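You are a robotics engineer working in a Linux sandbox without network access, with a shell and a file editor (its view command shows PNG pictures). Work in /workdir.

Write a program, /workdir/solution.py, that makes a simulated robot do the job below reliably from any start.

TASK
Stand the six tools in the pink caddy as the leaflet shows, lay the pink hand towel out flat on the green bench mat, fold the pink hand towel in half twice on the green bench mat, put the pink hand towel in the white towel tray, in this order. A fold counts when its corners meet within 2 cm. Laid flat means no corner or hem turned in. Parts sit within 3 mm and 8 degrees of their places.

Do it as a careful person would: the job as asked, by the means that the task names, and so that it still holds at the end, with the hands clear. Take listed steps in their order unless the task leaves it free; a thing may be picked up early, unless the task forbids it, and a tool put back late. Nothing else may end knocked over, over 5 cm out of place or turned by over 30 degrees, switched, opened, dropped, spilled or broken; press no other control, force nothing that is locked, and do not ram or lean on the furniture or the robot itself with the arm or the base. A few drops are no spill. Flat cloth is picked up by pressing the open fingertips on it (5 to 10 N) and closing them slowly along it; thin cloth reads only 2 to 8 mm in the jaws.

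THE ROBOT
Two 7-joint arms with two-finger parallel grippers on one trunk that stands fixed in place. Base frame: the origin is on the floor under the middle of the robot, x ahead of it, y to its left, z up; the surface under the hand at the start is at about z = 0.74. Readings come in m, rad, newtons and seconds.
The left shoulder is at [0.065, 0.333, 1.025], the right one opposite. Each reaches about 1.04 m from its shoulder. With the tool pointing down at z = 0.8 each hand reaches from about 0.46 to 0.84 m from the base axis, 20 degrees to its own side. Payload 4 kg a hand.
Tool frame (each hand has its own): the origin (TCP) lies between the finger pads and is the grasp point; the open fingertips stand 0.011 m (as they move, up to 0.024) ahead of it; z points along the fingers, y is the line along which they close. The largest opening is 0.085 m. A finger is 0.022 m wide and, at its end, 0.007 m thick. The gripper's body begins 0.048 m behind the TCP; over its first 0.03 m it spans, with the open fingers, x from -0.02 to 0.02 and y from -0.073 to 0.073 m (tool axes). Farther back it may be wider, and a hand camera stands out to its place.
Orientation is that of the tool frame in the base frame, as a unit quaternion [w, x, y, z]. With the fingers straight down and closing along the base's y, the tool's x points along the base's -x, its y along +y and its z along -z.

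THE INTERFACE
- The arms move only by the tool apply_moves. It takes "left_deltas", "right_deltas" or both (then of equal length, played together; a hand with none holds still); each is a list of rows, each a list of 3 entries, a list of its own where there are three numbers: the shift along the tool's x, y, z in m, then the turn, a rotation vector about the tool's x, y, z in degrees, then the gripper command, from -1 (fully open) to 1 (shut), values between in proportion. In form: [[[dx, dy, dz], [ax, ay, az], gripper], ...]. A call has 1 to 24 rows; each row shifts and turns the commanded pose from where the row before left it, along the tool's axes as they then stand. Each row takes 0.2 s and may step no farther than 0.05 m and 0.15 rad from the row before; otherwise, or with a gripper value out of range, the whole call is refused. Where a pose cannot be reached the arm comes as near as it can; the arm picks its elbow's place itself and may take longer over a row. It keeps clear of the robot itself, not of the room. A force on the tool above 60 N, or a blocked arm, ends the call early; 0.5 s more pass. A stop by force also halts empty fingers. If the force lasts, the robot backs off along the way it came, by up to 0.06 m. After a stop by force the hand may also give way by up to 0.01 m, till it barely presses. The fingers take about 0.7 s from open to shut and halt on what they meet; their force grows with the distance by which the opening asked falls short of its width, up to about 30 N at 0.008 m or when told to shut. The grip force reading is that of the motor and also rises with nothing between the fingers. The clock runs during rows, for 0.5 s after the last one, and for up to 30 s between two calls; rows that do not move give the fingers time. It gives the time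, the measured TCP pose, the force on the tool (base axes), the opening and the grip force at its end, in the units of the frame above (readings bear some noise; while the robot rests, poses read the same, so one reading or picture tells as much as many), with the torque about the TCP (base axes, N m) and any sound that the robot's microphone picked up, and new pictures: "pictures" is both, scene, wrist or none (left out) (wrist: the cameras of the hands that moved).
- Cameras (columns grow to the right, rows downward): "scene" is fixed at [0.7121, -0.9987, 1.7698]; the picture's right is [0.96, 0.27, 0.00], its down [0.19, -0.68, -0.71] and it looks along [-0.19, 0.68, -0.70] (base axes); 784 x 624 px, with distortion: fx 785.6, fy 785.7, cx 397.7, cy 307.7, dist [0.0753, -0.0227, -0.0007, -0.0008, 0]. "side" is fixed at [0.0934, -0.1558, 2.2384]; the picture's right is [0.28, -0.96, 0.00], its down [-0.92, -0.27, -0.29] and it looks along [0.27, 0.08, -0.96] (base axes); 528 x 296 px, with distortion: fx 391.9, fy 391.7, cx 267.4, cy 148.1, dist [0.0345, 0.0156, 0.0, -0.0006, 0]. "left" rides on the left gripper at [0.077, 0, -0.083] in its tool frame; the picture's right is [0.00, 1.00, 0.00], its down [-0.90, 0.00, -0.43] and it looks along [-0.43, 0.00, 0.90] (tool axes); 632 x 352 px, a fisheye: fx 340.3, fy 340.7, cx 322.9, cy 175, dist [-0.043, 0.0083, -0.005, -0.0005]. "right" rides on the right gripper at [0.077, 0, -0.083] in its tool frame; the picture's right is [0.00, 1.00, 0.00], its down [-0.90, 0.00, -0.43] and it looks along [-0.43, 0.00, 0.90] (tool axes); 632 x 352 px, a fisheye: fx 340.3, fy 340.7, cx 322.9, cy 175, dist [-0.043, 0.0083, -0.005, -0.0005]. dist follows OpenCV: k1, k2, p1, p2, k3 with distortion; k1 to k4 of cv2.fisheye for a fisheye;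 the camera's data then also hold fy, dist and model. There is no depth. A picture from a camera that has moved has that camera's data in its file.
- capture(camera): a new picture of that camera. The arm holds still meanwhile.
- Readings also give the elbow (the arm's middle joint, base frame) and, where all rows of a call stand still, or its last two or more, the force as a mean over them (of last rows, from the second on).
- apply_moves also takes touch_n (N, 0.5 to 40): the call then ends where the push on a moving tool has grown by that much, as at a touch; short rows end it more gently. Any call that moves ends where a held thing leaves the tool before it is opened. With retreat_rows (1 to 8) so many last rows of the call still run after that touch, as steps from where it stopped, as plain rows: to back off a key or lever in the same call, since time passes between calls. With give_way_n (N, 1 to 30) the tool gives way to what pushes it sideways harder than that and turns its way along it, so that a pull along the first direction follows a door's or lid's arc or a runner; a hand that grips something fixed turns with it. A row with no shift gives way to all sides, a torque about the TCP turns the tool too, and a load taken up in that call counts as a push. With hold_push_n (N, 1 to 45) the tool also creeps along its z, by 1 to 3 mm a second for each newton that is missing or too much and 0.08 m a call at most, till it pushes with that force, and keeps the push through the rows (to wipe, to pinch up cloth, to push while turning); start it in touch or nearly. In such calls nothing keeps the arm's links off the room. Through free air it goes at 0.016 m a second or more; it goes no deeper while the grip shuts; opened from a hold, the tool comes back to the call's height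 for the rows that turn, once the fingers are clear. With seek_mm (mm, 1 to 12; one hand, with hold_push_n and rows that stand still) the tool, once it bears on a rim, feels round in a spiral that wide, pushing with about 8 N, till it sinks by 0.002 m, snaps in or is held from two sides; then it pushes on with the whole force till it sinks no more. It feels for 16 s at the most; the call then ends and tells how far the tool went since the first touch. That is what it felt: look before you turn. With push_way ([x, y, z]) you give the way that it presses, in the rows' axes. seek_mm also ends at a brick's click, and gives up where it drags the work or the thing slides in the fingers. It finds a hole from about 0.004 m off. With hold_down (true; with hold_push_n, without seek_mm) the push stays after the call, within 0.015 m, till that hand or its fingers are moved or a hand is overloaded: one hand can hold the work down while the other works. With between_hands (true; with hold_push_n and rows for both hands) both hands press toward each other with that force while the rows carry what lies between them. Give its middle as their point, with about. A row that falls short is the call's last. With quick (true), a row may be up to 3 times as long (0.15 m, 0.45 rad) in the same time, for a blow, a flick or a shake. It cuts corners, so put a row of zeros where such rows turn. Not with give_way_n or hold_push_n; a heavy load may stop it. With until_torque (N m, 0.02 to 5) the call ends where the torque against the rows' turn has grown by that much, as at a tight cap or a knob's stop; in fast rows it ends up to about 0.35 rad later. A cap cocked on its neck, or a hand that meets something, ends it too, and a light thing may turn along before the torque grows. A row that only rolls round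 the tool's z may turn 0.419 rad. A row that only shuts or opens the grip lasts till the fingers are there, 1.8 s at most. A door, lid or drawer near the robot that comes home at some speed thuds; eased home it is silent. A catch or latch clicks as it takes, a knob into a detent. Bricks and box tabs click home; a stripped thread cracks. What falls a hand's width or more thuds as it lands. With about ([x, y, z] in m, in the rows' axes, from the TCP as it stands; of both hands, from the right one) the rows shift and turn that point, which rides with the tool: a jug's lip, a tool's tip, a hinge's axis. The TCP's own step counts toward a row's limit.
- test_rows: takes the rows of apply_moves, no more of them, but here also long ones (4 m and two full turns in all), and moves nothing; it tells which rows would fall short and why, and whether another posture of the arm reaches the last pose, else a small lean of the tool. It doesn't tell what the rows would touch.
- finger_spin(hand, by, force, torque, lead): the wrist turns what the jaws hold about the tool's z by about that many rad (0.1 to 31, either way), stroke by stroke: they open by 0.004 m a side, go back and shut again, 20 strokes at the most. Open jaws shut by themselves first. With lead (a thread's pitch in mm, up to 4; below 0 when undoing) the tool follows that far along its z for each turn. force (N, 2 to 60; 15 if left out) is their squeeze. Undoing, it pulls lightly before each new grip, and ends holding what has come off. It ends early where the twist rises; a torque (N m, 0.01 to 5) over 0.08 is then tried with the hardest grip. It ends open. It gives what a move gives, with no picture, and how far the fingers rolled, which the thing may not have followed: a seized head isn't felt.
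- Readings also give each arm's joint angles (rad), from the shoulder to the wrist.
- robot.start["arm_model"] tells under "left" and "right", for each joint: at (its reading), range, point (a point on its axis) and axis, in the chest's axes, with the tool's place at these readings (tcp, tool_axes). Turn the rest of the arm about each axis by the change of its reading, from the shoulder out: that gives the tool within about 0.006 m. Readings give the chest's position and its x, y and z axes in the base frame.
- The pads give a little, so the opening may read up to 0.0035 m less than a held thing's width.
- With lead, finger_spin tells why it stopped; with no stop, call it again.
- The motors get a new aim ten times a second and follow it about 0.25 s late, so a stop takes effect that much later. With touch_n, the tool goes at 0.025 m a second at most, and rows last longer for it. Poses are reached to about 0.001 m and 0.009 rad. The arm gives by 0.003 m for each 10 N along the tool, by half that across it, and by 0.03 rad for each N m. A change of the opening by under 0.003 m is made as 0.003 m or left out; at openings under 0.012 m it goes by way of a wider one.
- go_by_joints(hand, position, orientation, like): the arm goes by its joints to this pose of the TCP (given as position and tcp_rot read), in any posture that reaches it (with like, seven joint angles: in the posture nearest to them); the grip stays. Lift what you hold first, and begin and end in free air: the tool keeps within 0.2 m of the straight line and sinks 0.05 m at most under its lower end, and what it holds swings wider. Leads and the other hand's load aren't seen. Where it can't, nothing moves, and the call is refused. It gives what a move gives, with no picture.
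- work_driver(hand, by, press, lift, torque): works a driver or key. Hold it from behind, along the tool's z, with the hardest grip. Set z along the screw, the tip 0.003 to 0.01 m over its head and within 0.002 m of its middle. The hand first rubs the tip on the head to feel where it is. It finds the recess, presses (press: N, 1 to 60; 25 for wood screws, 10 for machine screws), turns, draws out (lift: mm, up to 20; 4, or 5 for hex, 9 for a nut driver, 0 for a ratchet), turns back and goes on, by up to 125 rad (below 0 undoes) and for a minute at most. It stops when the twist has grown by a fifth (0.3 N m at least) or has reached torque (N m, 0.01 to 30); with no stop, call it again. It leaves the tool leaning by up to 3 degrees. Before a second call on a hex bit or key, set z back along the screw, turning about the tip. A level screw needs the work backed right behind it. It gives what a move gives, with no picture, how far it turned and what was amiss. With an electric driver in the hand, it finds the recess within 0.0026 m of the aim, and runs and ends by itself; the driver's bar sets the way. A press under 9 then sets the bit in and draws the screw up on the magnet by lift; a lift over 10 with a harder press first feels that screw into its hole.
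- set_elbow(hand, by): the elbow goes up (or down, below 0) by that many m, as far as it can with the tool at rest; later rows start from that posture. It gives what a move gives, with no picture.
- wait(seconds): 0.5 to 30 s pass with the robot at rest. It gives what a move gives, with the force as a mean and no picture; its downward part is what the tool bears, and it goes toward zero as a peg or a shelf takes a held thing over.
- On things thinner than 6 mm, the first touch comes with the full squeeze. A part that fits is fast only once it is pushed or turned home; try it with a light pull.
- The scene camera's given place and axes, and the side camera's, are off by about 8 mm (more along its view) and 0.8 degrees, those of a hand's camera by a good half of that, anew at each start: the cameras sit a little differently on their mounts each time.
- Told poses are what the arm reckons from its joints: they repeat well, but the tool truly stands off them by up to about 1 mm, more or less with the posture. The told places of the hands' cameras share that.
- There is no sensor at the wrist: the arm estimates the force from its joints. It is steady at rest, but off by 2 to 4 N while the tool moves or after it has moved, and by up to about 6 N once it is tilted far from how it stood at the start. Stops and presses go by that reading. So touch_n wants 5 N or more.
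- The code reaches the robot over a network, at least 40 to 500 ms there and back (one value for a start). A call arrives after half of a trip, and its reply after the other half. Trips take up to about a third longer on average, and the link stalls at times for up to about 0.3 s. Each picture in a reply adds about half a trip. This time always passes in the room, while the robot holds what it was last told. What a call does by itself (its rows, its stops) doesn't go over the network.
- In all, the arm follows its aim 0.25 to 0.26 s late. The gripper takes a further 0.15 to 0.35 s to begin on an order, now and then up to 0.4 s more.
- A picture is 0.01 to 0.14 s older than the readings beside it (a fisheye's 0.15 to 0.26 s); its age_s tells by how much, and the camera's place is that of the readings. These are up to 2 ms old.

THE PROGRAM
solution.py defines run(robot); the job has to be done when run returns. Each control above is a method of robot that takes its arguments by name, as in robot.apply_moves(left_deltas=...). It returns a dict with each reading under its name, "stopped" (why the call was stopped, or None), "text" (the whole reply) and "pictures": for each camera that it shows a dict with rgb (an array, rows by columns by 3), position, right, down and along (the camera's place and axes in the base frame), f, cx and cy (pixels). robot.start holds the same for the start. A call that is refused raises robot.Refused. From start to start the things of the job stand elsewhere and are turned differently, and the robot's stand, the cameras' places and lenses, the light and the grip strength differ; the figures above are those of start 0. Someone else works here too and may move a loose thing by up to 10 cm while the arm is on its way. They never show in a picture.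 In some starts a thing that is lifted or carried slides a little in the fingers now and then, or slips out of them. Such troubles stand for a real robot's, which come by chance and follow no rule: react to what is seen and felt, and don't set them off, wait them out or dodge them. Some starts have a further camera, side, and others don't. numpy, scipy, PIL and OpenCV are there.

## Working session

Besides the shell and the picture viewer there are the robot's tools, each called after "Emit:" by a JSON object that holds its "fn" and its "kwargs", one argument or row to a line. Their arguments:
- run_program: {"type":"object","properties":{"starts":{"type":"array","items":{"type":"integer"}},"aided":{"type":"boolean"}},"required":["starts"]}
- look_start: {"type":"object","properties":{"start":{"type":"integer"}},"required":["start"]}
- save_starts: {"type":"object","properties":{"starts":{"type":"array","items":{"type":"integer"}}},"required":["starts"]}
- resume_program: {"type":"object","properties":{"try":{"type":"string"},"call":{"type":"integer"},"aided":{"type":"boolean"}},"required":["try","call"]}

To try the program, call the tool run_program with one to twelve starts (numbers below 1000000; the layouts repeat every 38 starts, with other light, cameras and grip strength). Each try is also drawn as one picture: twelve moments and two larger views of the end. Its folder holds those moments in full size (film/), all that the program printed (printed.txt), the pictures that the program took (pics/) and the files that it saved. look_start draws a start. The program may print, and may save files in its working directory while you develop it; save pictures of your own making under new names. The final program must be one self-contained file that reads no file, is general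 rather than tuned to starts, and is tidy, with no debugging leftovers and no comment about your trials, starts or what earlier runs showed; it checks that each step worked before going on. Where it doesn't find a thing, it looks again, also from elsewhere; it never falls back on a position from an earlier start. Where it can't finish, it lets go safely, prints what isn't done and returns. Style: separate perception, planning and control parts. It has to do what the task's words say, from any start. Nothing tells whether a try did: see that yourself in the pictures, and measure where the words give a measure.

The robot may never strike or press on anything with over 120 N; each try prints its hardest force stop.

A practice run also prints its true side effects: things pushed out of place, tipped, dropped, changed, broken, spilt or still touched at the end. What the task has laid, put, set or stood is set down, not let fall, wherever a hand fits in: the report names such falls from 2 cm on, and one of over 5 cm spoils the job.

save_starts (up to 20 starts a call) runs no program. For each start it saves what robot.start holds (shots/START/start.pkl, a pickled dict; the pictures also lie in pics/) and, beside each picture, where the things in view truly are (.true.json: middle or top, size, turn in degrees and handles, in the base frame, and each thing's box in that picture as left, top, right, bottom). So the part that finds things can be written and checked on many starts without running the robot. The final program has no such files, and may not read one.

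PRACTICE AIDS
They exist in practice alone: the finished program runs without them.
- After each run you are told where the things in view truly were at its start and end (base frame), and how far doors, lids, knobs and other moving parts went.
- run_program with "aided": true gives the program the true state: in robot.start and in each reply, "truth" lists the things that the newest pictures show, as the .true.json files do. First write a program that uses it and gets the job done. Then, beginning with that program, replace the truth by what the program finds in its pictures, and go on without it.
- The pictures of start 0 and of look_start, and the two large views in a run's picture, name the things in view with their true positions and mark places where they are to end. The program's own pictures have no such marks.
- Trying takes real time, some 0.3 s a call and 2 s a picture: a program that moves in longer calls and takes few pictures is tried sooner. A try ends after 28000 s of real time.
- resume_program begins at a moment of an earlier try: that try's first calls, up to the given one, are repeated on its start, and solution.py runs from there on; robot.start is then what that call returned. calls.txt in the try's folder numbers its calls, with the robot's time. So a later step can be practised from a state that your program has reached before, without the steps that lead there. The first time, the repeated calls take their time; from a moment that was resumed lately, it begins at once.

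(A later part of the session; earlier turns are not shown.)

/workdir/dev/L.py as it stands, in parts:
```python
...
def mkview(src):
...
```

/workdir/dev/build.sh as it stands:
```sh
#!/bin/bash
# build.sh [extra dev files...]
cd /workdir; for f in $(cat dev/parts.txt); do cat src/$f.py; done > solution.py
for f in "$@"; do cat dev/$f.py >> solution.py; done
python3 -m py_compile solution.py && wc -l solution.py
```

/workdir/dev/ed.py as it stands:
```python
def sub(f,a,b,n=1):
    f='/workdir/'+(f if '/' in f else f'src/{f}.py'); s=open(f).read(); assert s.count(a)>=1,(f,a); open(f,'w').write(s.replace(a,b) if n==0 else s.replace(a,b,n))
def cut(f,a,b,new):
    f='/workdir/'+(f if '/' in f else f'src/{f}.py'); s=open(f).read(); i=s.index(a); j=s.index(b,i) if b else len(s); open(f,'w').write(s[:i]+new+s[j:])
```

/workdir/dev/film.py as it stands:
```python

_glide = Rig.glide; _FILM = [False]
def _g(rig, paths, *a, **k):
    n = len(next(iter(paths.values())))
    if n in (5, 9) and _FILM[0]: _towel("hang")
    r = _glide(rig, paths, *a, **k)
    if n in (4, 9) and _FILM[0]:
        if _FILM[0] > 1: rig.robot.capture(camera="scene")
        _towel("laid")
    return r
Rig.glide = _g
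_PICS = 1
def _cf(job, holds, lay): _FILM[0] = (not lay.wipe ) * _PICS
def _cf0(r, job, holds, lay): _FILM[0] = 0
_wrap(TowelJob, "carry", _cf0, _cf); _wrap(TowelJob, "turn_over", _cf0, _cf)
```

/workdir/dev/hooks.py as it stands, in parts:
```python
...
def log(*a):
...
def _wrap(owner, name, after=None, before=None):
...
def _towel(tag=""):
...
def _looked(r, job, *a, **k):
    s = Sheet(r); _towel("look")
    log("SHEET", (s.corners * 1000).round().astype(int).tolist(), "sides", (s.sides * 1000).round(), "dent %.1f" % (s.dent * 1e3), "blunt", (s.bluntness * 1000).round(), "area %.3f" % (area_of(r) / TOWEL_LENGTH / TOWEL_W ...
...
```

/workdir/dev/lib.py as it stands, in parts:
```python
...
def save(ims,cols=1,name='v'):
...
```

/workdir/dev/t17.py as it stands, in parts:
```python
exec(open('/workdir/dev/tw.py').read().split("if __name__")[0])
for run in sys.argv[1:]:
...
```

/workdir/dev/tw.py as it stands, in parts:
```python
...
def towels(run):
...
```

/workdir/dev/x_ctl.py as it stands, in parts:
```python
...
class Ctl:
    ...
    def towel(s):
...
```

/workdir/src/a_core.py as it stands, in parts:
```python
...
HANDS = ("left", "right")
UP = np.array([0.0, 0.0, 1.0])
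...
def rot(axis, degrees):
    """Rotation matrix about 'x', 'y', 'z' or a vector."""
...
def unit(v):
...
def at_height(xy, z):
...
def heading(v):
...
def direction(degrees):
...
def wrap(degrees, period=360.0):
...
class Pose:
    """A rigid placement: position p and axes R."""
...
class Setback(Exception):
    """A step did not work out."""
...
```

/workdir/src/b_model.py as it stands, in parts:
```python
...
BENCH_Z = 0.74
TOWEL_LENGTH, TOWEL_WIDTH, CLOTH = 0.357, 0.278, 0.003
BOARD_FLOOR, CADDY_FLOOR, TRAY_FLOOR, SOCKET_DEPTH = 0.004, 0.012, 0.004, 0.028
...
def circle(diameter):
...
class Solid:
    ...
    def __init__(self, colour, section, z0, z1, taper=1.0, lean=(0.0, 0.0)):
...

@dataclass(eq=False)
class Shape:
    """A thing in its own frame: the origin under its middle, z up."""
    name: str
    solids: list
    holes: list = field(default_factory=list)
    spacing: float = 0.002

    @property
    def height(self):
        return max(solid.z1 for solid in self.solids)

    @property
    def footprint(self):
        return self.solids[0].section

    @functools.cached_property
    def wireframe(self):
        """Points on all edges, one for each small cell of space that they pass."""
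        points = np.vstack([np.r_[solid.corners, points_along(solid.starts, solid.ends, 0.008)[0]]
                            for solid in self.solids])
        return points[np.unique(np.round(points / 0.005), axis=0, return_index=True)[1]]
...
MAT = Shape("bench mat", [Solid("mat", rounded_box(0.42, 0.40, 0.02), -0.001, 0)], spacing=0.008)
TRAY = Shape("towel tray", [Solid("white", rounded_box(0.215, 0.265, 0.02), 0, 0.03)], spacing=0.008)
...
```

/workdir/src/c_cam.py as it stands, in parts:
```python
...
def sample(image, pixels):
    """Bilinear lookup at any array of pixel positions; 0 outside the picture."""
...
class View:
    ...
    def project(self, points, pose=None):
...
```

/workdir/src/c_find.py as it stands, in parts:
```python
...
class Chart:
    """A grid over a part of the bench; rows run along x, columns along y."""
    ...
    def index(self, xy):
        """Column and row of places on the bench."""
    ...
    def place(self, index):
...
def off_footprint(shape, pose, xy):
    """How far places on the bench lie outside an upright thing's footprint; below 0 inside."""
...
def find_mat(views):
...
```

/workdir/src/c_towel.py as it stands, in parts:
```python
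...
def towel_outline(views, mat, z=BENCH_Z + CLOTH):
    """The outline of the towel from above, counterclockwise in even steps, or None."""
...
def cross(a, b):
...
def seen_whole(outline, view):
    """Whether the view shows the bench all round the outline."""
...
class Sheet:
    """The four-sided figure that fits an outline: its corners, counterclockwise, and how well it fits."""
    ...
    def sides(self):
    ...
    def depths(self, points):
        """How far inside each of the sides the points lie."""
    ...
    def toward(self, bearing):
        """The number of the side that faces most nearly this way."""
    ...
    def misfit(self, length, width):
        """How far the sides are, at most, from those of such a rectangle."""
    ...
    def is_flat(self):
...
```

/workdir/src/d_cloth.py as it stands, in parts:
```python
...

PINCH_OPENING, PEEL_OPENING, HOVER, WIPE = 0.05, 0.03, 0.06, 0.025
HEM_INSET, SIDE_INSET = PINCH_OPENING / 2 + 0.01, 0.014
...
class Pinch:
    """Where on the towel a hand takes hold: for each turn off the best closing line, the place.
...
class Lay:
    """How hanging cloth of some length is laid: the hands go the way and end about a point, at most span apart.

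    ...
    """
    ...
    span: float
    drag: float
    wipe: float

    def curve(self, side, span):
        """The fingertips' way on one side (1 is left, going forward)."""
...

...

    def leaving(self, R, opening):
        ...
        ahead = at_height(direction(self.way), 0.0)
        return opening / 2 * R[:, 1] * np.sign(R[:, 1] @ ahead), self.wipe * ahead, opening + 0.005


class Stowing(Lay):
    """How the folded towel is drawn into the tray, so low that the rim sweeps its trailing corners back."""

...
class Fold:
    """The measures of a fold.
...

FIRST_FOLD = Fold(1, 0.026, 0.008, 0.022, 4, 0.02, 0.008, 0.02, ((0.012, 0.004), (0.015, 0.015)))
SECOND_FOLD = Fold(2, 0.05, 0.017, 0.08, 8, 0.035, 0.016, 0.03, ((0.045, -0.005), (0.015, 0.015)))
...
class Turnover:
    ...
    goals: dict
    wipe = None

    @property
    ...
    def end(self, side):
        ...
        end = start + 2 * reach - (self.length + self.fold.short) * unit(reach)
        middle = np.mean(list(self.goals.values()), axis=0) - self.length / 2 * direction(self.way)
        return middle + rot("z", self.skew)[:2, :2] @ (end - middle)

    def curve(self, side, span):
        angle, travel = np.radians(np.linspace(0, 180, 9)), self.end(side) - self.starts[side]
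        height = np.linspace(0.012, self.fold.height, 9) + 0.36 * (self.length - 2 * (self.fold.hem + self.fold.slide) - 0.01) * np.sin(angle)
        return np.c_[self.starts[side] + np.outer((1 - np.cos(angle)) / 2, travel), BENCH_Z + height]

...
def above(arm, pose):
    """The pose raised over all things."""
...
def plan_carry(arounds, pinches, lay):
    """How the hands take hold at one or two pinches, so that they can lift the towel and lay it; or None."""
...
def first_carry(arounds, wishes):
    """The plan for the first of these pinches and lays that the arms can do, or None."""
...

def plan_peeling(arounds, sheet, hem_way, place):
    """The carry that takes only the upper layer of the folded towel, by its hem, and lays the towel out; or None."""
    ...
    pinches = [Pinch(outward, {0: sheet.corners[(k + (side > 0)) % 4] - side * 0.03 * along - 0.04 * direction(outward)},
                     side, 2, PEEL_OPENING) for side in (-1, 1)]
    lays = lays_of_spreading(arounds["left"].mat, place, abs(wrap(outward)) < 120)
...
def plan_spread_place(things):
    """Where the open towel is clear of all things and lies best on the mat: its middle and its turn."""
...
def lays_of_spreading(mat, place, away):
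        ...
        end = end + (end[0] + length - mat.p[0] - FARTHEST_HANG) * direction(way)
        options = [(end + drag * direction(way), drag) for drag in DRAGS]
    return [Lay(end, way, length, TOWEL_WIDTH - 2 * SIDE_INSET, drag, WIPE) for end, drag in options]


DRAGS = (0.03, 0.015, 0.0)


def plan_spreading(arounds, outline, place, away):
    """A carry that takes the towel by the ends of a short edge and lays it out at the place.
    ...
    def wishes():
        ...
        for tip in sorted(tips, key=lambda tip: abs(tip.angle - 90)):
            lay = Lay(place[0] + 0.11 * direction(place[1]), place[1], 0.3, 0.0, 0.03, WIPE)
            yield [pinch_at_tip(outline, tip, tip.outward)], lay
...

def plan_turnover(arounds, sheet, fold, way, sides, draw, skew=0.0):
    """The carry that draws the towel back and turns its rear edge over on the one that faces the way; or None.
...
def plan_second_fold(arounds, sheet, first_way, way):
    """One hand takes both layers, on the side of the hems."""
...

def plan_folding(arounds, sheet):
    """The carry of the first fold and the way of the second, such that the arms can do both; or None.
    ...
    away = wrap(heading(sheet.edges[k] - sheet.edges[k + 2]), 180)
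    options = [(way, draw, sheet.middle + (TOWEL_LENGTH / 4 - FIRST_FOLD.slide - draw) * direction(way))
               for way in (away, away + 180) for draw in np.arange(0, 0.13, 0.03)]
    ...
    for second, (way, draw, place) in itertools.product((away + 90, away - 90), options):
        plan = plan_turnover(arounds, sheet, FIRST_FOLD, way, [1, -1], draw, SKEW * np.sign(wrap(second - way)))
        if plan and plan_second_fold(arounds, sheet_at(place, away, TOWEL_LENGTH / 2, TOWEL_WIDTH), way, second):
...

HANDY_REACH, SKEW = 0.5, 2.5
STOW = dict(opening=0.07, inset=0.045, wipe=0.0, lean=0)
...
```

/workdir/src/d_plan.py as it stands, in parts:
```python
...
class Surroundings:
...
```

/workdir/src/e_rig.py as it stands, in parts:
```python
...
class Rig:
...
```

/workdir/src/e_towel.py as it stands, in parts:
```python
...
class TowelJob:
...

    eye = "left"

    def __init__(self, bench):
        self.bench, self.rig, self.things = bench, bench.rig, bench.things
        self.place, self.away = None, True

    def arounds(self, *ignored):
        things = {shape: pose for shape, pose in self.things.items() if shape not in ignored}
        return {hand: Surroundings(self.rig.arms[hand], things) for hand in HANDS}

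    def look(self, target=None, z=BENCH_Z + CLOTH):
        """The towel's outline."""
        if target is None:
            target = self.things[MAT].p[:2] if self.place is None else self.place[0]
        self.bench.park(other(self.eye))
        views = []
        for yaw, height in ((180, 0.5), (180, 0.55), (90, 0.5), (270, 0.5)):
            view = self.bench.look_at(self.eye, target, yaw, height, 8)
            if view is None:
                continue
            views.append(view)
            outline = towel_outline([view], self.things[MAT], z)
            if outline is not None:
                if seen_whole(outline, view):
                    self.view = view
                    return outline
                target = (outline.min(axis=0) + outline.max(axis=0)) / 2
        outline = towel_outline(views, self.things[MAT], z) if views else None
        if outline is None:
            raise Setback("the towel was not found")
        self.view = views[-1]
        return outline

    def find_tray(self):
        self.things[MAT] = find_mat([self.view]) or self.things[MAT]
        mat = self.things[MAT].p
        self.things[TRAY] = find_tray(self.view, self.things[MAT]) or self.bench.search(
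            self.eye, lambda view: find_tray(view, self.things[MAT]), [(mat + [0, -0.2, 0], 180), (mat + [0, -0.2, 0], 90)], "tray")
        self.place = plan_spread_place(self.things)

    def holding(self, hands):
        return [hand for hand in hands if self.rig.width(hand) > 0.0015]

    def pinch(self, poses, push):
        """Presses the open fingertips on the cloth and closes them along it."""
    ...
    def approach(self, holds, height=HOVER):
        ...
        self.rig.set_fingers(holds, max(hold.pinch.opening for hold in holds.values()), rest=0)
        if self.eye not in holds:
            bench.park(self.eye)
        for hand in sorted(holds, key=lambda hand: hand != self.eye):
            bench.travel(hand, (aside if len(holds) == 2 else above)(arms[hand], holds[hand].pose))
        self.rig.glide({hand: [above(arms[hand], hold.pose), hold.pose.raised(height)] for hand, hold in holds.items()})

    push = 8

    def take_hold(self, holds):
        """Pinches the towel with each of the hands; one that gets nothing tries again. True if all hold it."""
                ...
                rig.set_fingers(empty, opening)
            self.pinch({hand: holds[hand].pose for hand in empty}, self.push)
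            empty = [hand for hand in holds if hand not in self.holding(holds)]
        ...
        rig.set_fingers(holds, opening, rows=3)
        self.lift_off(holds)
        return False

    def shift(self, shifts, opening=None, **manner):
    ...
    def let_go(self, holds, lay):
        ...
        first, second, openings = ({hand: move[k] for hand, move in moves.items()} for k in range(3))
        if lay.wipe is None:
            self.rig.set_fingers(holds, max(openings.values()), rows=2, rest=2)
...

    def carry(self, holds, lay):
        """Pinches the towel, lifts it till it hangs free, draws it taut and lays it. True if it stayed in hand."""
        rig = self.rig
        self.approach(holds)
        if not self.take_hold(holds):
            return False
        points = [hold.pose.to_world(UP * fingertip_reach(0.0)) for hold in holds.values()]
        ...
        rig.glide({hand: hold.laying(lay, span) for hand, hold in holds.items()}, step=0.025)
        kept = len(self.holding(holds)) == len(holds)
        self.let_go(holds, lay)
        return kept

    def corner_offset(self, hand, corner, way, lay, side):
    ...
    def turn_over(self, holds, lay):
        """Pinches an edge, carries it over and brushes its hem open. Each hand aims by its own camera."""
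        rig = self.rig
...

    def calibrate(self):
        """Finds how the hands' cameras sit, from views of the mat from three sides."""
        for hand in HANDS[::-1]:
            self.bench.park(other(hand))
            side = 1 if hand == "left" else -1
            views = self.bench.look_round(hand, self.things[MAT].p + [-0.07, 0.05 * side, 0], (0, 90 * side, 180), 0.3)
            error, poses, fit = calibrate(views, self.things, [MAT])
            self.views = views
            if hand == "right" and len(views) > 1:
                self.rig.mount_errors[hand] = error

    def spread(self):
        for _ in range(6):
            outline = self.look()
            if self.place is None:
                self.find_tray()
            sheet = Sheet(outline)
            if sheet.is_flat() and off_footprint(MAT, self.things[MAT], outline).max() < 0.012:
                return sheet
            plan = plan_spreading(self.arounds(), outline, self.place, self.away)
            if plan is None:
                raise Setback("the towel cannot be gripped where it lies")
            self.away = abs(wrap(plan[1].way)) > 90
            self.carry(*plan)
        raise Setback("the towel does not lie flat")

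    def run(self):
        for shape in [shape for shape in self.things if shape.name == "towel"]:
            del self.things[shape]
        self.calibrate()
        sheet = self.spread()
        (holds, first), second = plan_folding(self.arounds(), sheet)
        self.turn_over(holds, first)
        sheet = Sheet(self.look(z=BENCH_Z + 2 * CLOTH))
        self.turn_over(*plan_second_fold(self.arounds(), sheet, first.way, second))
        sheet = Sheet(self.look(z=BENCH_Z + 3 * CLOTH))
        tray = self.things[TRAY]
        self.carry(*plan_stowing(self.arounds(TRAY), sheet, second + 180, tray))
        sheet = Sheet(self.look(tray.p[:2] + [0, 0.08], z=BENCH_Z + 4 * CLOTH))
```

```bash
cd /workdir; cat src/c_cam.py; cat dev/tw.py
```

```text
# ======================================================================================
# Perception
# ======================================================================================


def grey_of(rgb, known=None):
    """The logarithm of the colour that the grey bench top has in a picture.

    With the grey that the same camera showed before, only the brightness is found anew.
    """
    pixels = np.log(cv2.blur(rgb, (5, 5))[::4, ::4].reshape(-1, 3) + 6.0)
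    pixels = pixels[pixels.mean(axis=1) > 4.2]
    grey = np.full(3, 5.1) if known is None else known
    for width in (0.25, 0.1, 0.05) if known is None else (0.06,):
        plain = pixels[np.ptp(pixels - grey, axis=1) < width]
        if len(plain) > 600:
            cast = np.median(plain - plain.mean(axis=1, keepdims=True), axis=0) if known is None else grey
            grey = cast - cast.mean() + np.median(plain.mean(axis=1))
    return grey


def ramp(value, low, high, soft):
    return np.clip((value - low) / soft + 0.5, 0, 1) * np.clip((high - value) / soft + 0.5, 0, 1)


def colour_match(tones, colour):
    """How well (0 to 1) the tones, as View.tones gives them, fit a named colour."""
    (hue, saturation, light), (hues, saturations, lights) = tones, COLOURS[colour]
    match = ramp(light, *lights, 0.06) * ramp(saturation, *saturations, 0.03)
    if hues:
        half = (hues[1] - hues[0]) / 2
        match = match * ramp(wrap(hue - hues[0] - half), -half, half, 3.0)
    return match.astype(np.float32)


def sample(image, pixels):
    """Bilinear lookup at any array of pixel positions; 0 outside the picture."""
    flat = np.asarray(pixels, np.float32).reshape(-1, 2)
    grid = np.resize(flat, (len(flat) // 1024 + 1, 1024, 2))
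    values = cv2.remap(image, grid, None, cv2.INTER_LINEAR).reshape((-1,) + image.shape[2:])
    return values[:len(flat)].reshape(np.shape(pixels)[:-1] + image.shape[2:])


class View:
    """One picture with its camera model."""

    def __init__(self, picture, mount_error=None, known_grey=None):
        self.rgb = np.ascontiguousarray(picture["rgb"], np.uint8)
        self.image = cv2.GaussianBlur(self.rgb.astype(np.float32), (0, 0), 0.7)
        self.grey = grey_of(self.rgb, known_grey)
        self.image_tones = self.tones(self.image)
        self.usable = np.ones(self.rgb.shape[:2], np.float32)
        self.matches = {}
        u, _, v = np.linalg.svd(np.array([picture["right"], picture["down"], picture["along"]], float).T)
        self.told = Pose(picture["position"], u @ v)
        self.pose = self.told if mount_error is None else self.told.nudged(mount_error)
        self.focal = np.array([picture["f"], picture.get("fy", picture["f"])], float)
        self.centre = np.array([picture["cx"], picture["cy"]], float)
        self.dist = np.array(picture.get("dist", np.zeros(5)), float)
        self.fisheye = picture.get("model") == "fisheye"

    def tones(self, colours):
        """Hue (degrees), saturation and lightness, with the camera's colour cast taken out."""
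        red, green, blue = np.moveaxis((colours + 6.0) * np.exp(-self.grey).astype(np.float32), -1, 0)
        light = np.maximum(np.maximum(red, green), blue)
        hue = np.degrees(np.arctan2(math.sqrt(3) * (green - blue), 2 * red - green - blue))
        return hue, (light - np.minimum(np.minimum(red, green), blue)) / (light + 0.03), light

    def match(self, colour):
        if colour not in self.matches:
            self.matches[colour] = colour_match(self.image_tones, colour) * self.usable
        return self.matches[colour]

    def blank_out(self, solids, pose, border):
        """Marks what these solids cover, and so many pixels around, as not to be used."""
        for solid in solids:
            hull = cv2.convexHull(np.round(self.project(pose.to_world(solid.corners))).astype(np.int32))
            cv2.fillConvexPoly(self.usable, hull, 0.0)
            cv2.polylines(self.usable, [hull], True, 0.0, 2 * border)
        self.matches = {}

    def project(self, points, pose=None):
        X, k = (pose or self.pose).to_local(points), self.dist
        if self.fisheye:
            r = np.hypot(X[..., 0], X[..., 1]) + 1e-12
            t = np.minimum(np.arctan2(r, X[..., 2]), 1.5)
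            t2 = t * t
            xy = X[..., :2] * (t * (1 + t2 * (k[0] + t2 * (k[1] + t2 * (k[2] + t2 * k[3])))) / r)[..., None]
        else:
            x, y = np.moveaxis(np.clip(X[..., :2] / np.maximum(X[..., 2:], 1e-3), -1.5, 1.5), -1, 0)
            r2 = x * x + y * y
            gain = 1 + r2 * (k[0] + r2 * (k[1] + r2 * k[4]))
            xy = np.stack([x * gain + 2 * k[2] * x * y + k[3] * (r2 + 2 * x * x),
                           y * gain + 2 * k[3] * x * y + k[2] * (r2 + 2 * y * y)], axis=-1)
        return xy * self.focal + self.centre

    def shows(self, colour, points):
        return sample(self.match(colour), self.project(points))

    def covers(self, points):
        return sample(self.usable, self.project(points))
exec(open('/workdir/dev/L.py').read())
def towels(run):
    for f in sorted(glob.glob(f'{rundir(run)}/d*_towel.pkl')):
        d=pickle.load(open(f,'rb')); d['n']=int(os.path.basename(f)[1:4]); yield d
def topview(run,d,res=0.0014,W=340,H=340):
    v=mkview(d['view']); m=d['things']['bench mat'][0]; o=m+[0.235,0.24,0.003]
    im=ortho(v,o,[0,-1,0],[-1,0,0],W,H,res); f=lambda c:(int((o[1]-c[1])/res),int((o[0]-c[0])/res))
    for k,c in enumerate((d['truth'].get('pink hand towel') or {}).get('own_corners',[])): cv2.circle(im,f(c),3,(0,255,255),1); cv2.putText(im,str(k),(f(c)[0]+4,f(c)[1]),0,0.4,(255,255,0),1)
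    nxt=[g for g in sorted(glob.glob(f'{rundir(run)}/d*_carry.pkl')) if 0<=int(os.path.basename(g)[1:4])-d['n']<3][:1]
    for g in nxt:
        for h,P in pickle.load(open(g,'rb'))['holds'].items():
            P=Pose(*P)
            for sg in(-1,1): cv2.polylines(im,[np.array([f(P.to_world([x,sg*y,0.023])) for x,y in((-.011,.025),(.011,.025),(.011,.032),(-.011,.032))])],True,(0,0,0) if h=='left' else (0,0,255))
    cv2.putText(im,f"{run[4:]} #{d['n']} {(d['truth'].get('pink hand towel') or {}).get('lies_open')}",(3,14),0,0.5,(0,0,0),2)
    return im
if __name__=='__main__':
    rows=[[topview(r,d) for d in towels(r)] for r in sys.argv[1:]]; n=min(6,max(map(len,rows)))
    save([im for r in rows for im in r+[np.zeros_like(r[0])]*(-len(r)%n)],n)
```

```bash
cd /workdir; cat dev/L.py; cat > dev/t20.py <<'E'
exec(open('/workdir/dev/tw.py').read().split("if __name__")[0])
def packets(runs):
    for r in runs:
        for d in towels(r):
            t=d['truth'].get('pink hand towel')
            if t and t['lies_open']<0.3: yield r,d,t
RUNS=sorted(os.path.basename(x) for p in ('044','050','052') for x in glob.glob(f'/workdir/runs/{p}_*'))
if __name__=='__main__':
    out=[]
    for r,d,t in packets(RUNS):
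        v=mkview(d['view']); s=Sheet(d['outline']); ch=Chart(s.middle-0.11,s.middle+0.11,0.001)
        L=sample(np.log(v.image.sum(-1)+10).astype(np.float32),v.project(at_height(ch.xy,BENCH_Z+0.02)))
        g=ndimage.gaussian_gradient_magnitude(L,1.2); im=cv2.cvtColor(np.clip(g/0.05*255,0,255).astype(np.uint8),cv2.COLOR_GRAY2BGR)
        for c in t['own_corners']: cv2.circle(im,tuple(np.round(ch.index(np.array(c[:2]))).astype(int).tolist()),2,(0,255,255),1)
        cv2.putText(im,f"{r[1:3]}/{r[9:]} {d['n']}",(3,12),0,0.4,(0,255,0),1); out.append(im[:220,:220])
    save(out,9)
E
python dev/t20.py
```

```text
exec(open('/workdir/dev/lib.py').read())
cal=pickle.load(open('/workdir/dev/cal005.pkl','rb'))
TN={t.name:t for t in TOOLS}
def true_world(T):
    W={}
    for t in TOOLS:
        x=T.get(t.name)
        if x and not x['tilt']: W[t]=upright(x['centre'],x['foot_top_z'][0],x['yaw'])
    for sh,n in((CADDY,'manicure caddy'),(BOARD,'left manicure caddy parts board')): W[sh]=upright(T[n]['centre'],0.74,T[n]['yaw'])
    W[MAT]=upright(T['green bench mat']['top'],0.74,0); W[TRAY]=upright(T['towel tray']['top'],0.74,T['towel tray']['yaw'])
    return W
def overlay(s,sc=2,im=None,col=(0,255,255)):
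    if im is None: im=cv2.resize(s.view.rgb,None,fx=sc,fy=sc,interpolation=cv2.INTER_CUBIC)
    for pts,al,c,mid,h in expected_edges(s):
        for u in s.view.project(s.pose.to_world(pts),s.camera): cv2.circle(im,(int((u[0]+.5)*sc),int((u[1]+.5)*sc)),1 if sc>2 else 0,col,-1)
    return im
def draw(v,W,sc=2):
    im=None
    for sh,P in W.items(): im=overlay(Sighting(v,sh,P,without(W,sh)),sc,im)
    return im

def err(P,Q,per=360):
    if P is None: return 'None'
    return f"({(P.p[0]-Q.p[0])*1e3:.1f},{(P.p[1]-Q.p[1])*1e3:.1f},{(P.p[2]-Q.p[2])*1e3:.0f},{wrap(P.yaw-Q.yaw,per):.1f})"

def mkview(src):
    p,me,g,w,H=src; v=View(p,me,g)
    if H is not None: v.blank_out(gripper(w).solids[:6],Pose(*H),3)
    return v
def helds(pat):
    for f in sorted(glob.glob(f'/workdir/runs/{pat}_held.pkl')):
        d=pickle.load(open(f,'rb')); d['f']=f.split('/')[-2][:12]+'/'+f.split('/')[-1][:4]; d['tool']=TN[d['tool']]; d['held']=Pose(*d['held']); d['hand']=Pose(*d['hand']); yield d
def mount(run):
    l=[x for x in open(rundir(run)+'/log.txt') if ' calibrate' in x][0]; return np.array([float(t) for t in l.split('[')[1].split(']')[0].split()][:6])*1e-3
def views(run,cam='left'):
    P=pics(run,cam); g=View(P[0]).grey; me=mount(run) if cam=='left' else None
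    for p in P[1:]:
        v=View(p,me,g); v.file=p['file']; yield v
def crop(im,uv,half,sc):
    im=cv2.copyMakeBorder(im,half*sc,half*sc,half*sc,half*sc,0); x,y=int(uv[0]*sc),int(uv[1]*sc); return im[y:y+2*half*sc,x:x+2*half*sc]
```

View /workdir/view/v.png

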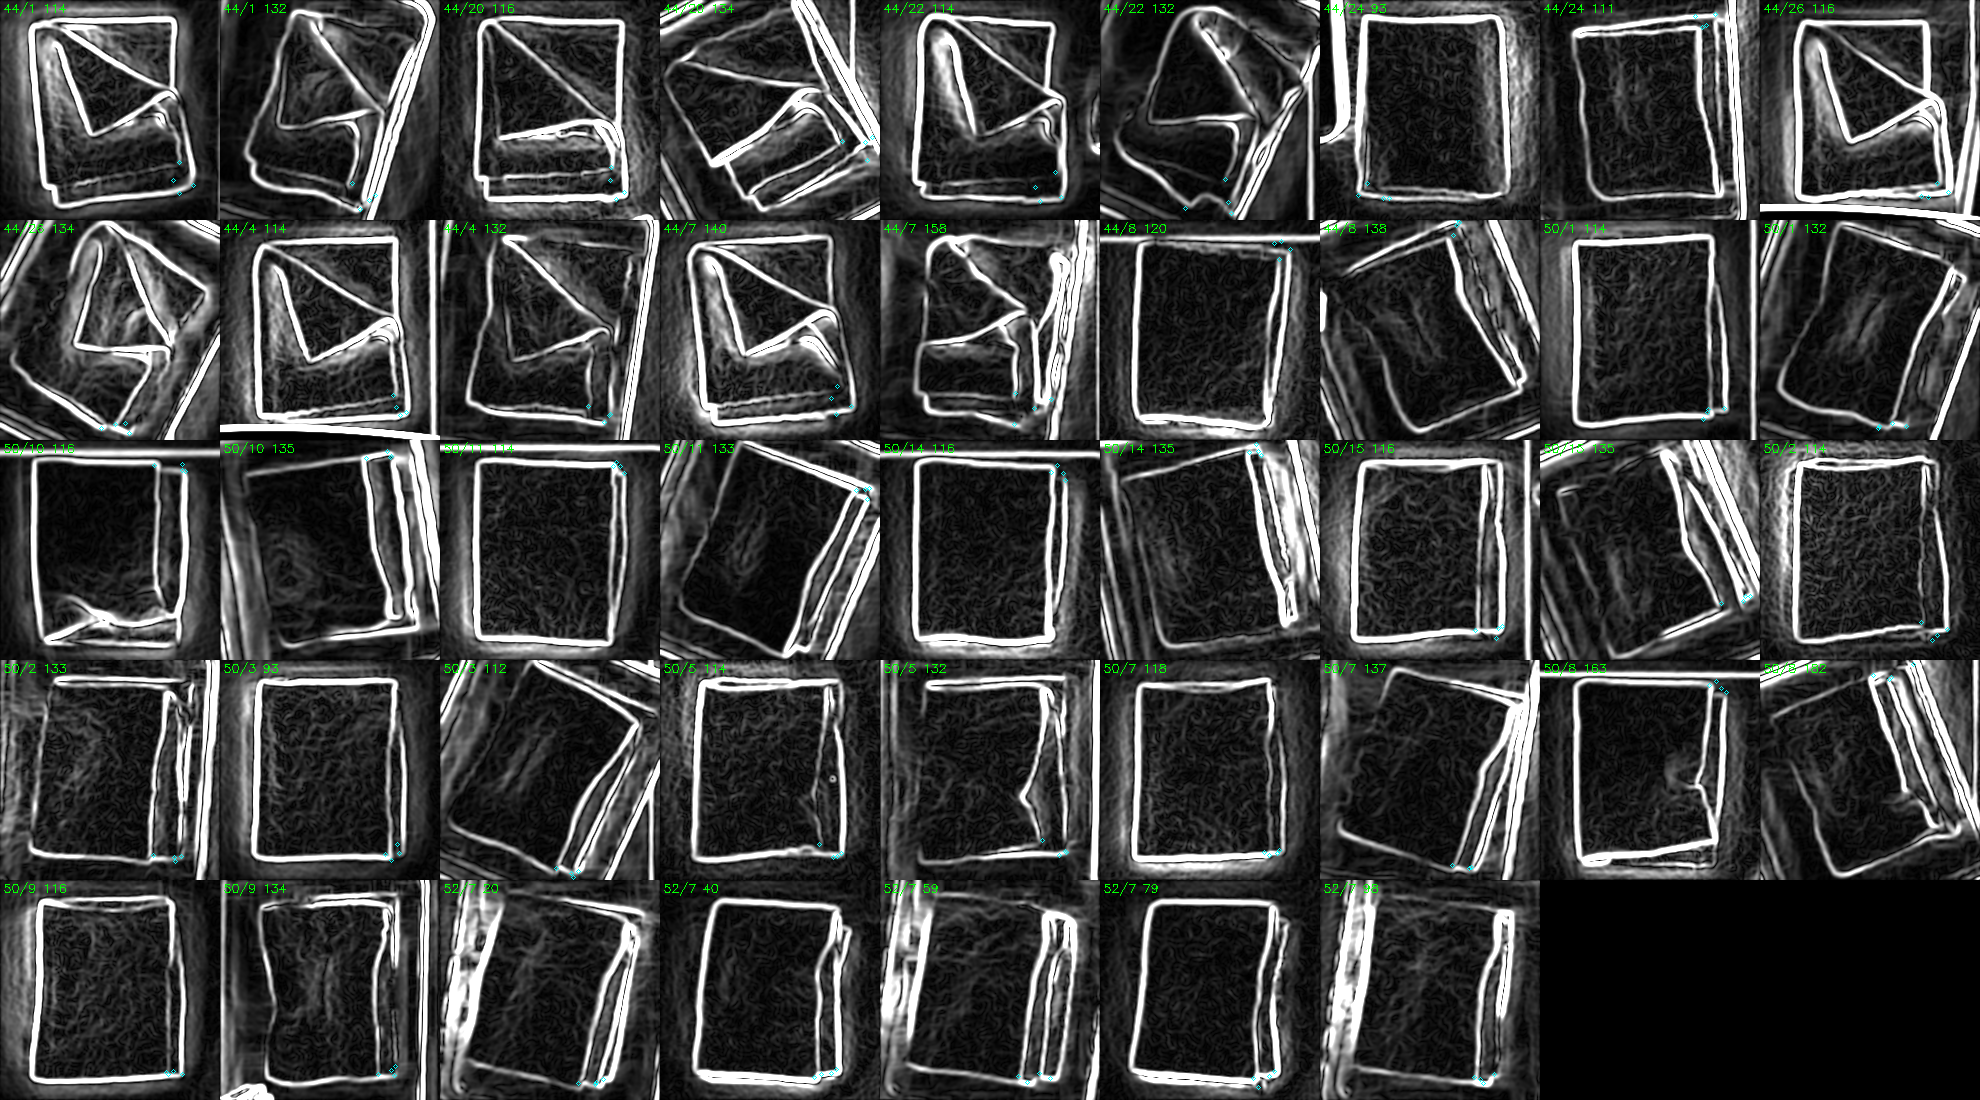

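```bash
cd /workdir; cat >> src/c_towel.py <<'E'

    def is_folded(self, times):
        """Whether the figure is that of the towel after so many folds."""
        length, width = (TOWEL_WIDTH + 0.004, TOWEL_LENGTH / 2) if times == 1 else (TOWEL_LENGTH / 2, TOWEL_WIDTH / 2 + 0.005)
        return self.misfit(length, width) < 0.006 + 0.008 * times and max(self.dent, self.bluntness.max()) < 0.004 + 0.007 * times


def log_brightness(view, points, z):
    return sample(np.log(view.image.sum(axis=-1) + 10).astype(np.float32), view.project(at_height(points, z)))


def has_flap(view, sheet, z):
    """Whether edges show in the middle of the towel, as those of a corner that is turned in."""
    chart = Chart(sheet.corners.min(axis=0), sheet.corners.max(axis=0), 0.001)
    edges = ndimage.gaussian_gradient_magnitude(log_brightness(view, chart.xy, z), 1.2) > 0.028
    return (sheet.depths(chart.xy[edges]).min(axis=1, initial=1.0) > 0.035).sum() > 30


def corner_spread(view, sheet, open_way, hem_way, z):
    """How far apart the corners of the twice folded towel lie, measured toward its open edge.

    The top layer ends at the innermost drop in brightness. The bottom one is hidden, but the two are one piece.
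    """
    k = sheet.toward(open_way)
    at_end = (sheet.edges[k] @ direction(hem_way)) > 0
    corner, crease = sheet.corners[[(k + 1) % 4, (k + 2) % 4] if at_end else [k, k - 1]]
    outward, inward = unit(corner - crease), unit(sheet.edges[k]) * (-1 if at_end else 1)
    steps, depth = np.arange(-0.05, -0.004, 0.001), np.linalg.norm(corner - crease)
    lines = corner + np.arange(0.008, 0.04, 0.001)[:, None, None] * inward + steps[:, None] * outward
    drop = -ndimage.gaussian_filter(log_brightness(view, lines, z), (2.5, 1.2), order=(0, 1))
    peaks = (drop > 0.011) & (drop >= ndimage.maximum_filter1d(drop, 5, axis=1))
    top = -np.median(np.where(peaks.any(axis=1), steps[peaks.argmax(axis=1)], 0.0))
    return top, depth
E
dev/build.sh; cat > dev/t21.py <<'E'
exec(open('/workdir/dev/t20.py').read().split("if __name__=='__main__':\n    out")[0])
if sys.argv[1:]: RUNS=sorted(os.path.basename(x) for p in sys.argv[1:] for x in glob.glob(f'/workdir/runs/{p}_*'))
for r,d,t in packets(RUNS):
    v=mkview(d['view']); s=Sheet(d['outline']); c=np.array(t['own_corners']); c=c[np.argsort(c[:,2])][:,:2]
    to=c.mean(0)-s.middle; k=min(range(4),key=lambda k:-s.sides[k]*(cross(to,unit(s.edges[k]))>0)); way=heading(s.edges[k])-90
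    u=direction(way); hem=way+90*np.sign(cross(u,to)); z=BENCH_Z+0.015
    top,depth=corner_spread(v,s,way,hem,z); a=(c-c[0])@u*1e3
    print(r[1:3],r[9:].ljust(2),d['n'],int(s.is_folded(2)),'F' if has_flap(v,s,z) else '-','top %.0f true %.0f'%(top*1e3,a.max()-a[3]),'Dlen %.0f D-A %.0f'%((depth-top)*1e3,a[3]),'=%.0f'%max(np.linalg.norm(p-q)*1e3 for p in c for q in c))
E
python dev/t21.py | paste - - | column -t
```

```text
2383 solution.pybash: column: command not found
```

```bash
cd /workdir; python dev/t21.py | paste - -
```

```text
44 1  114 1 F top -0 true 10 Dlen 148 D-A 9 =31	44 1  132 1 F top 27 true 0 Dlen 106 D-A 10 =27
44 20 116 1 F top 10 true 12 Dlen 138 D-A -4 =32	44 20 134 0 F top 31 true 28 Dlen 103 D-A -13 =31
44 22 114 1 F top 6 true 3 Dlen 147 D-A 22 =33	44 22 132 1 F top 8 true 21 Dlen 126 D-A 22 =49
44 24 93 1 - top 23 true 9 Dlen 128 D-A 22 =31	44 24 111 1 - top 17 true 13 Dlen 126 D-A -4 =20
44 26 116 1 F top 11 true 9 Dlen 144 D-A 18 =27	44 26 134 1 F top 17 true 17 Dlen 118 D-A 11 =28
44 4  114 1 F top 10 true 11 Dlen 139 D-A -2 =21	44 4  132 1 F top 18 true 23 Dlen 121 D-A -23 =23
44 7  140 1 F top -0 true 10 Dlen 148 D-A 8 =28	44 7  158 1 F top 37 true 0 Dlen 94 D-A 33 =45
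44 8  120 1 - top 10 true 10 Dlen 140 D-A 7 =18	44 8  138 0 - top 13 true 11 Dlen 119 D-A -7 =16
50 1  114 1 - top 17 true 17 Dlen 136 D-A 5 =24	50 1  132 1 - top 14 true 14 Dlen 115 D-A 12 =28
50 10 116 1 F top 28 true 31 Dlen 125 D-A -28 =32	50 10 135 1 - top 30 true 25 Dlen 121 D-A -22 =25
50 11 114 1 - top 10 true 11 Dlen 138 D-A -3 =14	50 11 133 1 - top 15 true 14 Dlen 123 D-A -11 =14
50 14 116 1 - top 15 true 15 Dlen 137 D-A -5 =17	50 14 135 1 - top 15 true 11 Dlen 128 D-A -8 =12
50 15 116 1 - top 24 true 4 Dlen 125 D-A 2 =27	50 15 135 1 F top 31 true 29 Dlen 116 D-A -29 =30
50 2  114 1 - top 24 true 25 Dlen 129 D-A -10 =27	50 2  133 1 - top 29 true 28 Dlen 120 D-A -22 =28
50 3  93 1 - top 13 true 14 Dlen 136 D-A -6 =17	50 3  112 1 - top 21 true 21 Dlen 118 D-A -19 =22
50 5  114 1 - top 24 true 22 Dlen 126 D-A -14 =24	50 5  132 1 F top 28 true 24 Dlen 123 D-A -23 =27
50 7  118 1 - top 14 true 15 Dlen 137 D-A -5 =15	50 7  137 1 - top 20 true 19 Dlen 124 D-A -19 =19
50 8  163 1 - top 14 true 17 Dlen 132 D-A -7 =18	50 8  182 1 F top 43 true 0 Dlen 103 D-A 28 =41
50 9  116 1 - top 14 true 16 Dlen 136 D-A -2 =16	50 9  134 1 - top 16 true 17 Dlen 106 D-A -17 =19
52 7  20 1 - top 27 true 24 Dlen 124 D-A -24 =25	52 7  40 1 - top 19 true 22 Dlen 123 D-A -17 =23
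52 7  59 1 F top 35 true 32 Dlen 119 D-A -32 =32	52 7  79 1 - top 18 true 20 Dlen 122 D-A -6 =23
52 7  98 1 - top 19 true 20 Dlen 126 D-A -6 =20	
```

```bash
cd /workdir; cp -r src src_bak_052; python - <<'E'
import sys; sys.path.insert(0,'dev')
from ed import *
sub('c_towel','''    return top, depth
''','''    return top + max(0.0, 1.7 * (depth - top - TOWEL_WIDTH / 2))
''')
cut('d_cloth','PINCH_OPENING, PEEL','@dataclass\nclass Pinch','''PINCH_OPENING, PACKET_OPENING, HOVER, WIPE = 0.05, 0.06, 0.06, 0.025
HEM_INSET, SIDE_INSET = PINCH_OPENING / 2 + 0.01, 0.014
PITCHES = (0, 12, -12, 24, -24)
FARTHEST_HANG, HANDY_REACH, SKEW = 0.21, 0.5, 2.2


''')
sub('d_cloth','''    drag: float
    wipe: float

    def curve''','''    drag: float
    wipes = True

    def curve''')
sub('d_cloth','self.wipe * ahead, opening + 0.005','WIPE * ahead, opening + 0.005')
cut('d_cloth','class Stowing(Lay)','@dataclass\nclass Fold','''@dataclass
class Setting:
    """How the folded towel is set down about a middle: it hangs by its crease till its open edge lands."""
    middle: np.ndarray
    way: float
    span, wipes = 0.0, False

    def curve(self, side, span):
        ahead = np.array([-0.078, -0.073, -0.05, -0.016, 0.017, 0.038])
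        height = np.array([0.165, 0.125, 0.1, 0.07, 0.045, 0.028])
        return np.c_[self.middle + np.outer(ahead, direction(self.way)), BENCH_Z + height]

    def lifting(self, pose, top):
        return [Pose(at_height(pose.p, top.p[2]), pose.toward(top, 0.3).R), top]

    def leaving(self, R, opening):
        ahead = at_height(direction(self.way), 0.0)
        return 0.015 * ahead + 0.004 * UP, 0.012 * ahead + 0.02 * UP, 0.035


''')
cut('d_cloth','FIRST_FOLD = ','@dataclass\nclass Turnover','''FIRST_FOLDS = (Fold(1, 0.03, 0.01, 0.022, 4, 0.021, 0.009, 0.021, ((0.015, 0.004), (0.015, 0.015))),
               Fold(1, 0.04, 0.014, 0.024, 4, 0.024, 0.013, 0.026, ((0.026, 0.005), (0.015, 0.015))))
SECOND_FOLD = Fold(2, 0.05, 0.017, 0.086, 8, 0.035, 0.0155, 0.03, ((0.045, -0.005), (0.015, 0.015)))


''')
sub('d_cloth','    wipe = None\n','    wipes = False\n')
sub('d_cloth','''        middle = np.mean(list(self.goals.values()), axis=0) - self.length / 2 * direction(self.way)
        return middle + rot("z", self.skew)[:2, :2] @ (end - middle)''','''        pivot = np.mean(list(self.goals.values()), axis=0) - 0.75 * self.length * direction(self.way)
        return pivot + rot("z", self.skew)[:2, :2] @ (end - pivot)''')
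sub('d_cloth','''        height = np.linspace(0.012, self.fold.height, 9) + 0.36 * (self.length - 2 * (self.fold.hem + self.fold.slide) - 0.01) * np.sin(angle)
''','''        free = self.length - 2 * (self.fold.hem + self.fold.slide) - 0.01
        height = np.linspace(0.012, self.fold.height, 9) + 0.36 * free * np.sin(angle)
''')
sub('d_cloth','''def plan_peeling(arounds, sheet, hem_way, place):''','''def plan_peeling(arounds, sheet, hem_way, place, opening):''')
sub('d_cloth','side, 2, PEEL_OPENING)','side, 2, opening)')
sub('d_cloth','''for drag in DRAGS]
    return [Lay(end, way, length, TOWEL_WIDTH - 2 * SIDE_INSET, drag, WIPE) for end, drag in options]


DRAGS = (0.03, 0.015, 0.0)
''','''for drag in (0.03, 0.015, 0.0)]
    return [Lay(end, way, length, TOWEL_WIDTH - 2 * SIDE_INSET, drag) for end, drag in options]
''')
sub('d_cloth','0.3, 0.0, 0.03, WIPE)','0.3, 0.0, 0.03)')
sub('d_cloth','def plan_folding(arounds, sheet):','def plan_folding(arounds, sheet, fold):')
sub('d_cloth','TOWEL_LENGTH / 4 - FIRST_FOLD.slide','TOWEL_LENGTH / 4 - fold.slide')
sub('d_cloth','sheet, FIRST_FOLD, way','sheet, fold, way')
cut('d_cloth','HANDY_REACH, SKEW = 0.5, 2.5',None,'''def pinch_at_crease(sheet, crease_way, tray):
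    """The pinch of all layers at the last crease: one finger stands just off it, if the tray's rim leaves room."""
    k = sheet.toward(crease_way)
    outward, crease = heading(sheet.edges[k]) - 90, sheet.corners[k] + sheet.edges[k] / 2
    for inset in np.arange(0.022, 0.07, 0.004):
        finger = crease + np.outer(PACKET_OPENING / 2 - inset + np.array([0.0, 0.01, 0.02]), direction(outward))
        if np.abs(off_footprint(TRAY, tray, finger)).min() > 0.006:
            break
    lean = -11 if inset < PACKET_OPENING / 2 else 0
    return Pinch(outward, {0: crease - inset * direction(outward)}, 0, 4, PACKET_OPENING, lean)


def plan_stowing(arounds, pinch, tray):
    """The carry that sets the folded towel into the middle of the tray, or None."""
    nearest = pinch.outward + wrap(tray.yaw - pinch.outward, 180)
    return first_carry(arounds, (([pinch], Setting(tray.p[:2], way)) for way in (nearest, nearest + 180)))


def plan_shaking_out(arounds, pinch, sheet):
    """The carry that lets the folded towel hang, so that its layers fall straight, and sets it back; or None."""
    middle = np.clip(sheet.middle, *(arounds["left"].mat.p[:2] + [[-0.09], [0.09]]))
    return plan_carry(arounds, [pinch], Setting(middle, pinch.outward))
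''')
# control
cut('e_towel','    eye = "left"','    def holding','''    def __init__(self, bench):
        self.bench, self.rig, self.things = bench, bench.rig, bench.things
        self.view, self.place, self.away = None, None, True
        self.ways = []

    def arounds(self, *ignored):
        things = {shape: pose for shape, pose in self.things.items() if shape not in ignored}
        return {hand: Surroundings(self.rig.arms[hand], things) for hand in HANDS}

    @property
    def top(self):
        """The height at which the towel's outline lies."""
        return BENCH_Z + (1, 2, 4)[len(self.ways)] * CLOTH

    def look(self, target=None, eye="left"):
        """The towel as it lies, seen from above."""
        if target is None:
            target = self.things[MAT].p[:2] if self.place is None else self.place[0]
        self.bench.park(other(eye))
        views = []
        for yaw, height in ((180, 0.5), (180, 0.55), (90, 0.5), (270, 0.5)):
            view = self.bench.look_at(eye, target, yaw, height, 8)
            if view is None:
                continue
            views.append(view)
            outline = towel_outline([view], self.things[MAT], self.top)
            if outline is not None:
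                if seen_whole(outline, view):
                    self.view = view
                    return Sheet(outline)
                target = (outline.min(axis=0) + outline.max(axis=0)) / 2
        outline = towel_outline(views, self.things[MAT], self.top) if views else None
        if outline is None:
            raise Setback("the towel was not found")
        self.view = views[-1]
        return Sheet(outline)

    def find_tray(self):
        """Finds the tray in the last view, or else by further looks."""
        mat = self.things[MAT]
        targets = [(mat.p + [0, -0.25, 0], yaw) for yaw in (180, 90, 270)]
        self.things[TRAY] = find_tray(self.view, mat) or self.bench.search(
            "left", lambda view: find_tray(view, mat), targets, "tray")

''')
sub('e_towel','def pinch(self, poses, push):','def pinch(self, poses, push=8):')
sub('e_towel','''        if self.eye not in holds:
            bench.park(self.eye)
        for hand in sorted(holds, key=lambda hand: hand != self.eye):
''','''        if len(holds) == 1:
            bench.park(other(*holds))
        for hand in sorted(holds):
''')
sub('e_towel','''    push = 8

    def take_hold(self, holds):''','''    def take_hold(self, holds, push=8):''')
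sub('e_towel','for hand in empty}, self.push)','for hand in empty}, push)')
cut('e_towel','        if lay.wipe is None:','        self.lift_off(holds)\n\n    def carry','''        if lay.wipes:
            self.shift(dict.fromkeys(holds, -0.012 * UP), step=0.004, touch_n=7)
            self.shift(first, max(openings.values()), rows=8, rest=1, hold_push_n=6)
            self.shift(second, step=0.006, hold_push_n=6)
        else:
            self.rig.set_fingers(holds, max(openings.values()), rows=2, rest=2)
            self.shift(first, step=0.008)
            self.shift(second, step=0.008)
''')
sub('e_towel','''    def carry(self, holds, lay):
        """Pinches the towel, lifts it till it hangs free, draws it taut and lays it. True if it stayed in hand."""
        rig = self.rig
        self.approach(holds)
        if not self.take_hold(holds):
            return False''','''    def carry(self, holds, lay, push=8):
        """Pinches the towel, lifts it till it hangs free, draws it taut and lays it."""
        rig = self.rig
        self.approach(holds)
        if not self.take_hold(holds, push):
            return''')
sub('e_towel','''        kept = len(self.holding(holds)) == len(holds)
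        self.let_go(holds, lay)
        return kept
''','''        self.let_go(holds, lay)
''')
sub('e_towel','''        """Pinches an edge, carries it over and brushes its hem open. Each hand aims by its own camera."""''','''        """Pinches an edge, carries it over and brushes its hem open; each hand aims by its own camera.

        False if the edge was not where it had been, or could not be gripped.
        """''')
cut('e_towel','    def calibrate(self)',None,'''    def calibrate(self):
        """Finds how the right hand's camera sits, from views of the mat from three sides."""
        self.bench.park("left")
        views = self.bench.look_round("right", self.things[MAT].p + [-0.07, -0.05, 0], (0, -90, 180), 0.3)
        if len(views) > 1:
            self.rig.mount_errors["right"] = calibrate(views, self.things, [MAT])[0]

    def lies_flat(self, sheet):
        return (sheet.is_flat() and off_footprint(MAT, self.things[MAT], sheet.outline).max() < 0.012
                and not has_flap(self.view, sheet, self.top))

    def spread(self, sheet):
        """Takes the towel by one edge after the other till it lies flat on the mat."""
        self.ways = []
        for _ in range(8):
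            if self.lies_flat(sheet):
                return sheet
            plan = plan_spreading(self.arounds(), sheet.outline, self.place, self.away)
            if plan is None:
                raise Setback("the towel cannot be gripped where it lies")
            self.away = abs(wrap(plan[1].way)) > 90
            self.carry(*plan)
            sheet = self.look()
        raise Setback("the towel does not lie flat")

    def fold_once(self, sheet):
        """Folds the flat towel. Gives it as it then lies, and the way for the second fold."""
        for fold in FIRST_FOLDS + FIRST_FOLDS[-1:]:
            plan = plan_folding(self.arounds(), sheet, fold)
            if plan is None:
                raise Setback("the towel cannot be folded where it lies")
            (holds, lay), second_way = plan
            if self.turn_over(holds, lay):
                self.ways = [lay.way]
                return self.look(), second_way
            sheet = self.spread(self.look())
        raise Setback("the towel's hem could not be gripped")

    def fold_again(self, sheet, way):
        """Folds the once folded towel. Gives it as it then lies."""
        for _ in range(3):
            plans = (plan_second_fold(self.arounds(), sheet, self.ways[0], way + turn) for turn in (0, 180))
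            plan = next(filter(None, plans), None)
            if plan is None:
                raise Setback("the towel cannot be folded a second time where it lies")
            if self.turn_over(*plan):
                self.ways.append(plan[1].way)
                return self.look()
            sheet = self.look()
            if not sheet.is_folded(1):
                break
        return sheet

    def is_neat(self, sheet):
        """Whether the towel lies folded twice with its corners together."""
        return (len(self.ways) == 2 and sheet.is_folded(2) and not has_flap(self.view, sheet, self.top)
                and corner_spread(self.view, sheet, self.ways[1], self.ways[0], self.top) < FOLD_TOLERANCE)

    def move_packet(self, pinch, plan):
        if plan is None:
            raise Setback("the folded towel cannot be gripped where it lies")
        self.carry(*plan)
        self.ways = [way + plan[1].way - pinch.outward for way in self.ways]

    def stow(self, sheet):
        for _ in range(1):
            self.find_tray()
            tray = self.things[TRAY]
            pinch = pinch_at_crease(sheet, self.ways[1] + 180, tray)
            self.move_packet(pinch, plan_stowing(self.arounds(TRAY), pinch, tray))
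            sheet = self.look(tray.p[:2], "right" if tray.p[1] < -0.15 else "left")
            self.is_neat(sheet)

    def run(self):
        for shape in [shape for shape in self.things if shape.name == "towel"]:
            del self.things[shape]
        self.calibrate()
        sheet = self.look()
        self.things[MAT] = find_mat([self.view]) or self.things[MAT]
        self.find_tray()
        self.place = plan_spread_place(self.things)
        sheet, second_way = self.fold_once(self.spread(sheet))
        if not sheet.is_folded(1):
            raise Setback("bad first fold")
        sheet = self.fold_again(sheet, second_way)
        self.is_neat(sheet)
        self.stow(sheet)
''')
sub('b_model','TOWEL_LENGTH, TOWEL_WIDTH','TOWEL_LENGTH, TOWEL_WIDTH')
sub('dev/hooks.py','s = Sheet(r); _towel("look")','s = r; r = s.outline; _towel("look")')
sub('dev/film.py','def _cf(job, holds, lay): _FILM[0] = (not lay.wipe ) * _PICS\ndef _cf0(r, job, holds, lay)','def _cf(job, holds, lay, *a): _FILM[0] = (not lay.wipes) * _PICS\ndef _cf0(r, job, holds, lay, *a)')
E
grep -n "TOWEL_LENGTH, TOWEL_WIDTH" src/b_model.py
cat >> dev/hooks.py <<'E'
_wrap(G, "corner_spread", lambda r, *a: log("VERDICT est%.0f" % (r * 1e3)))
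_wrap(G, "has_flap", lambda r, *a: r and log("VERDICT flap"))
_wrap(Sheet, "is_folded", lambda r, s, n: r or log("VERDICT notfolded", n))
E
```

```text
11:TOWEL_LENGTH, TOWEL_WIDTH, CLOTH = 0.357, 0.278, 0.003
```

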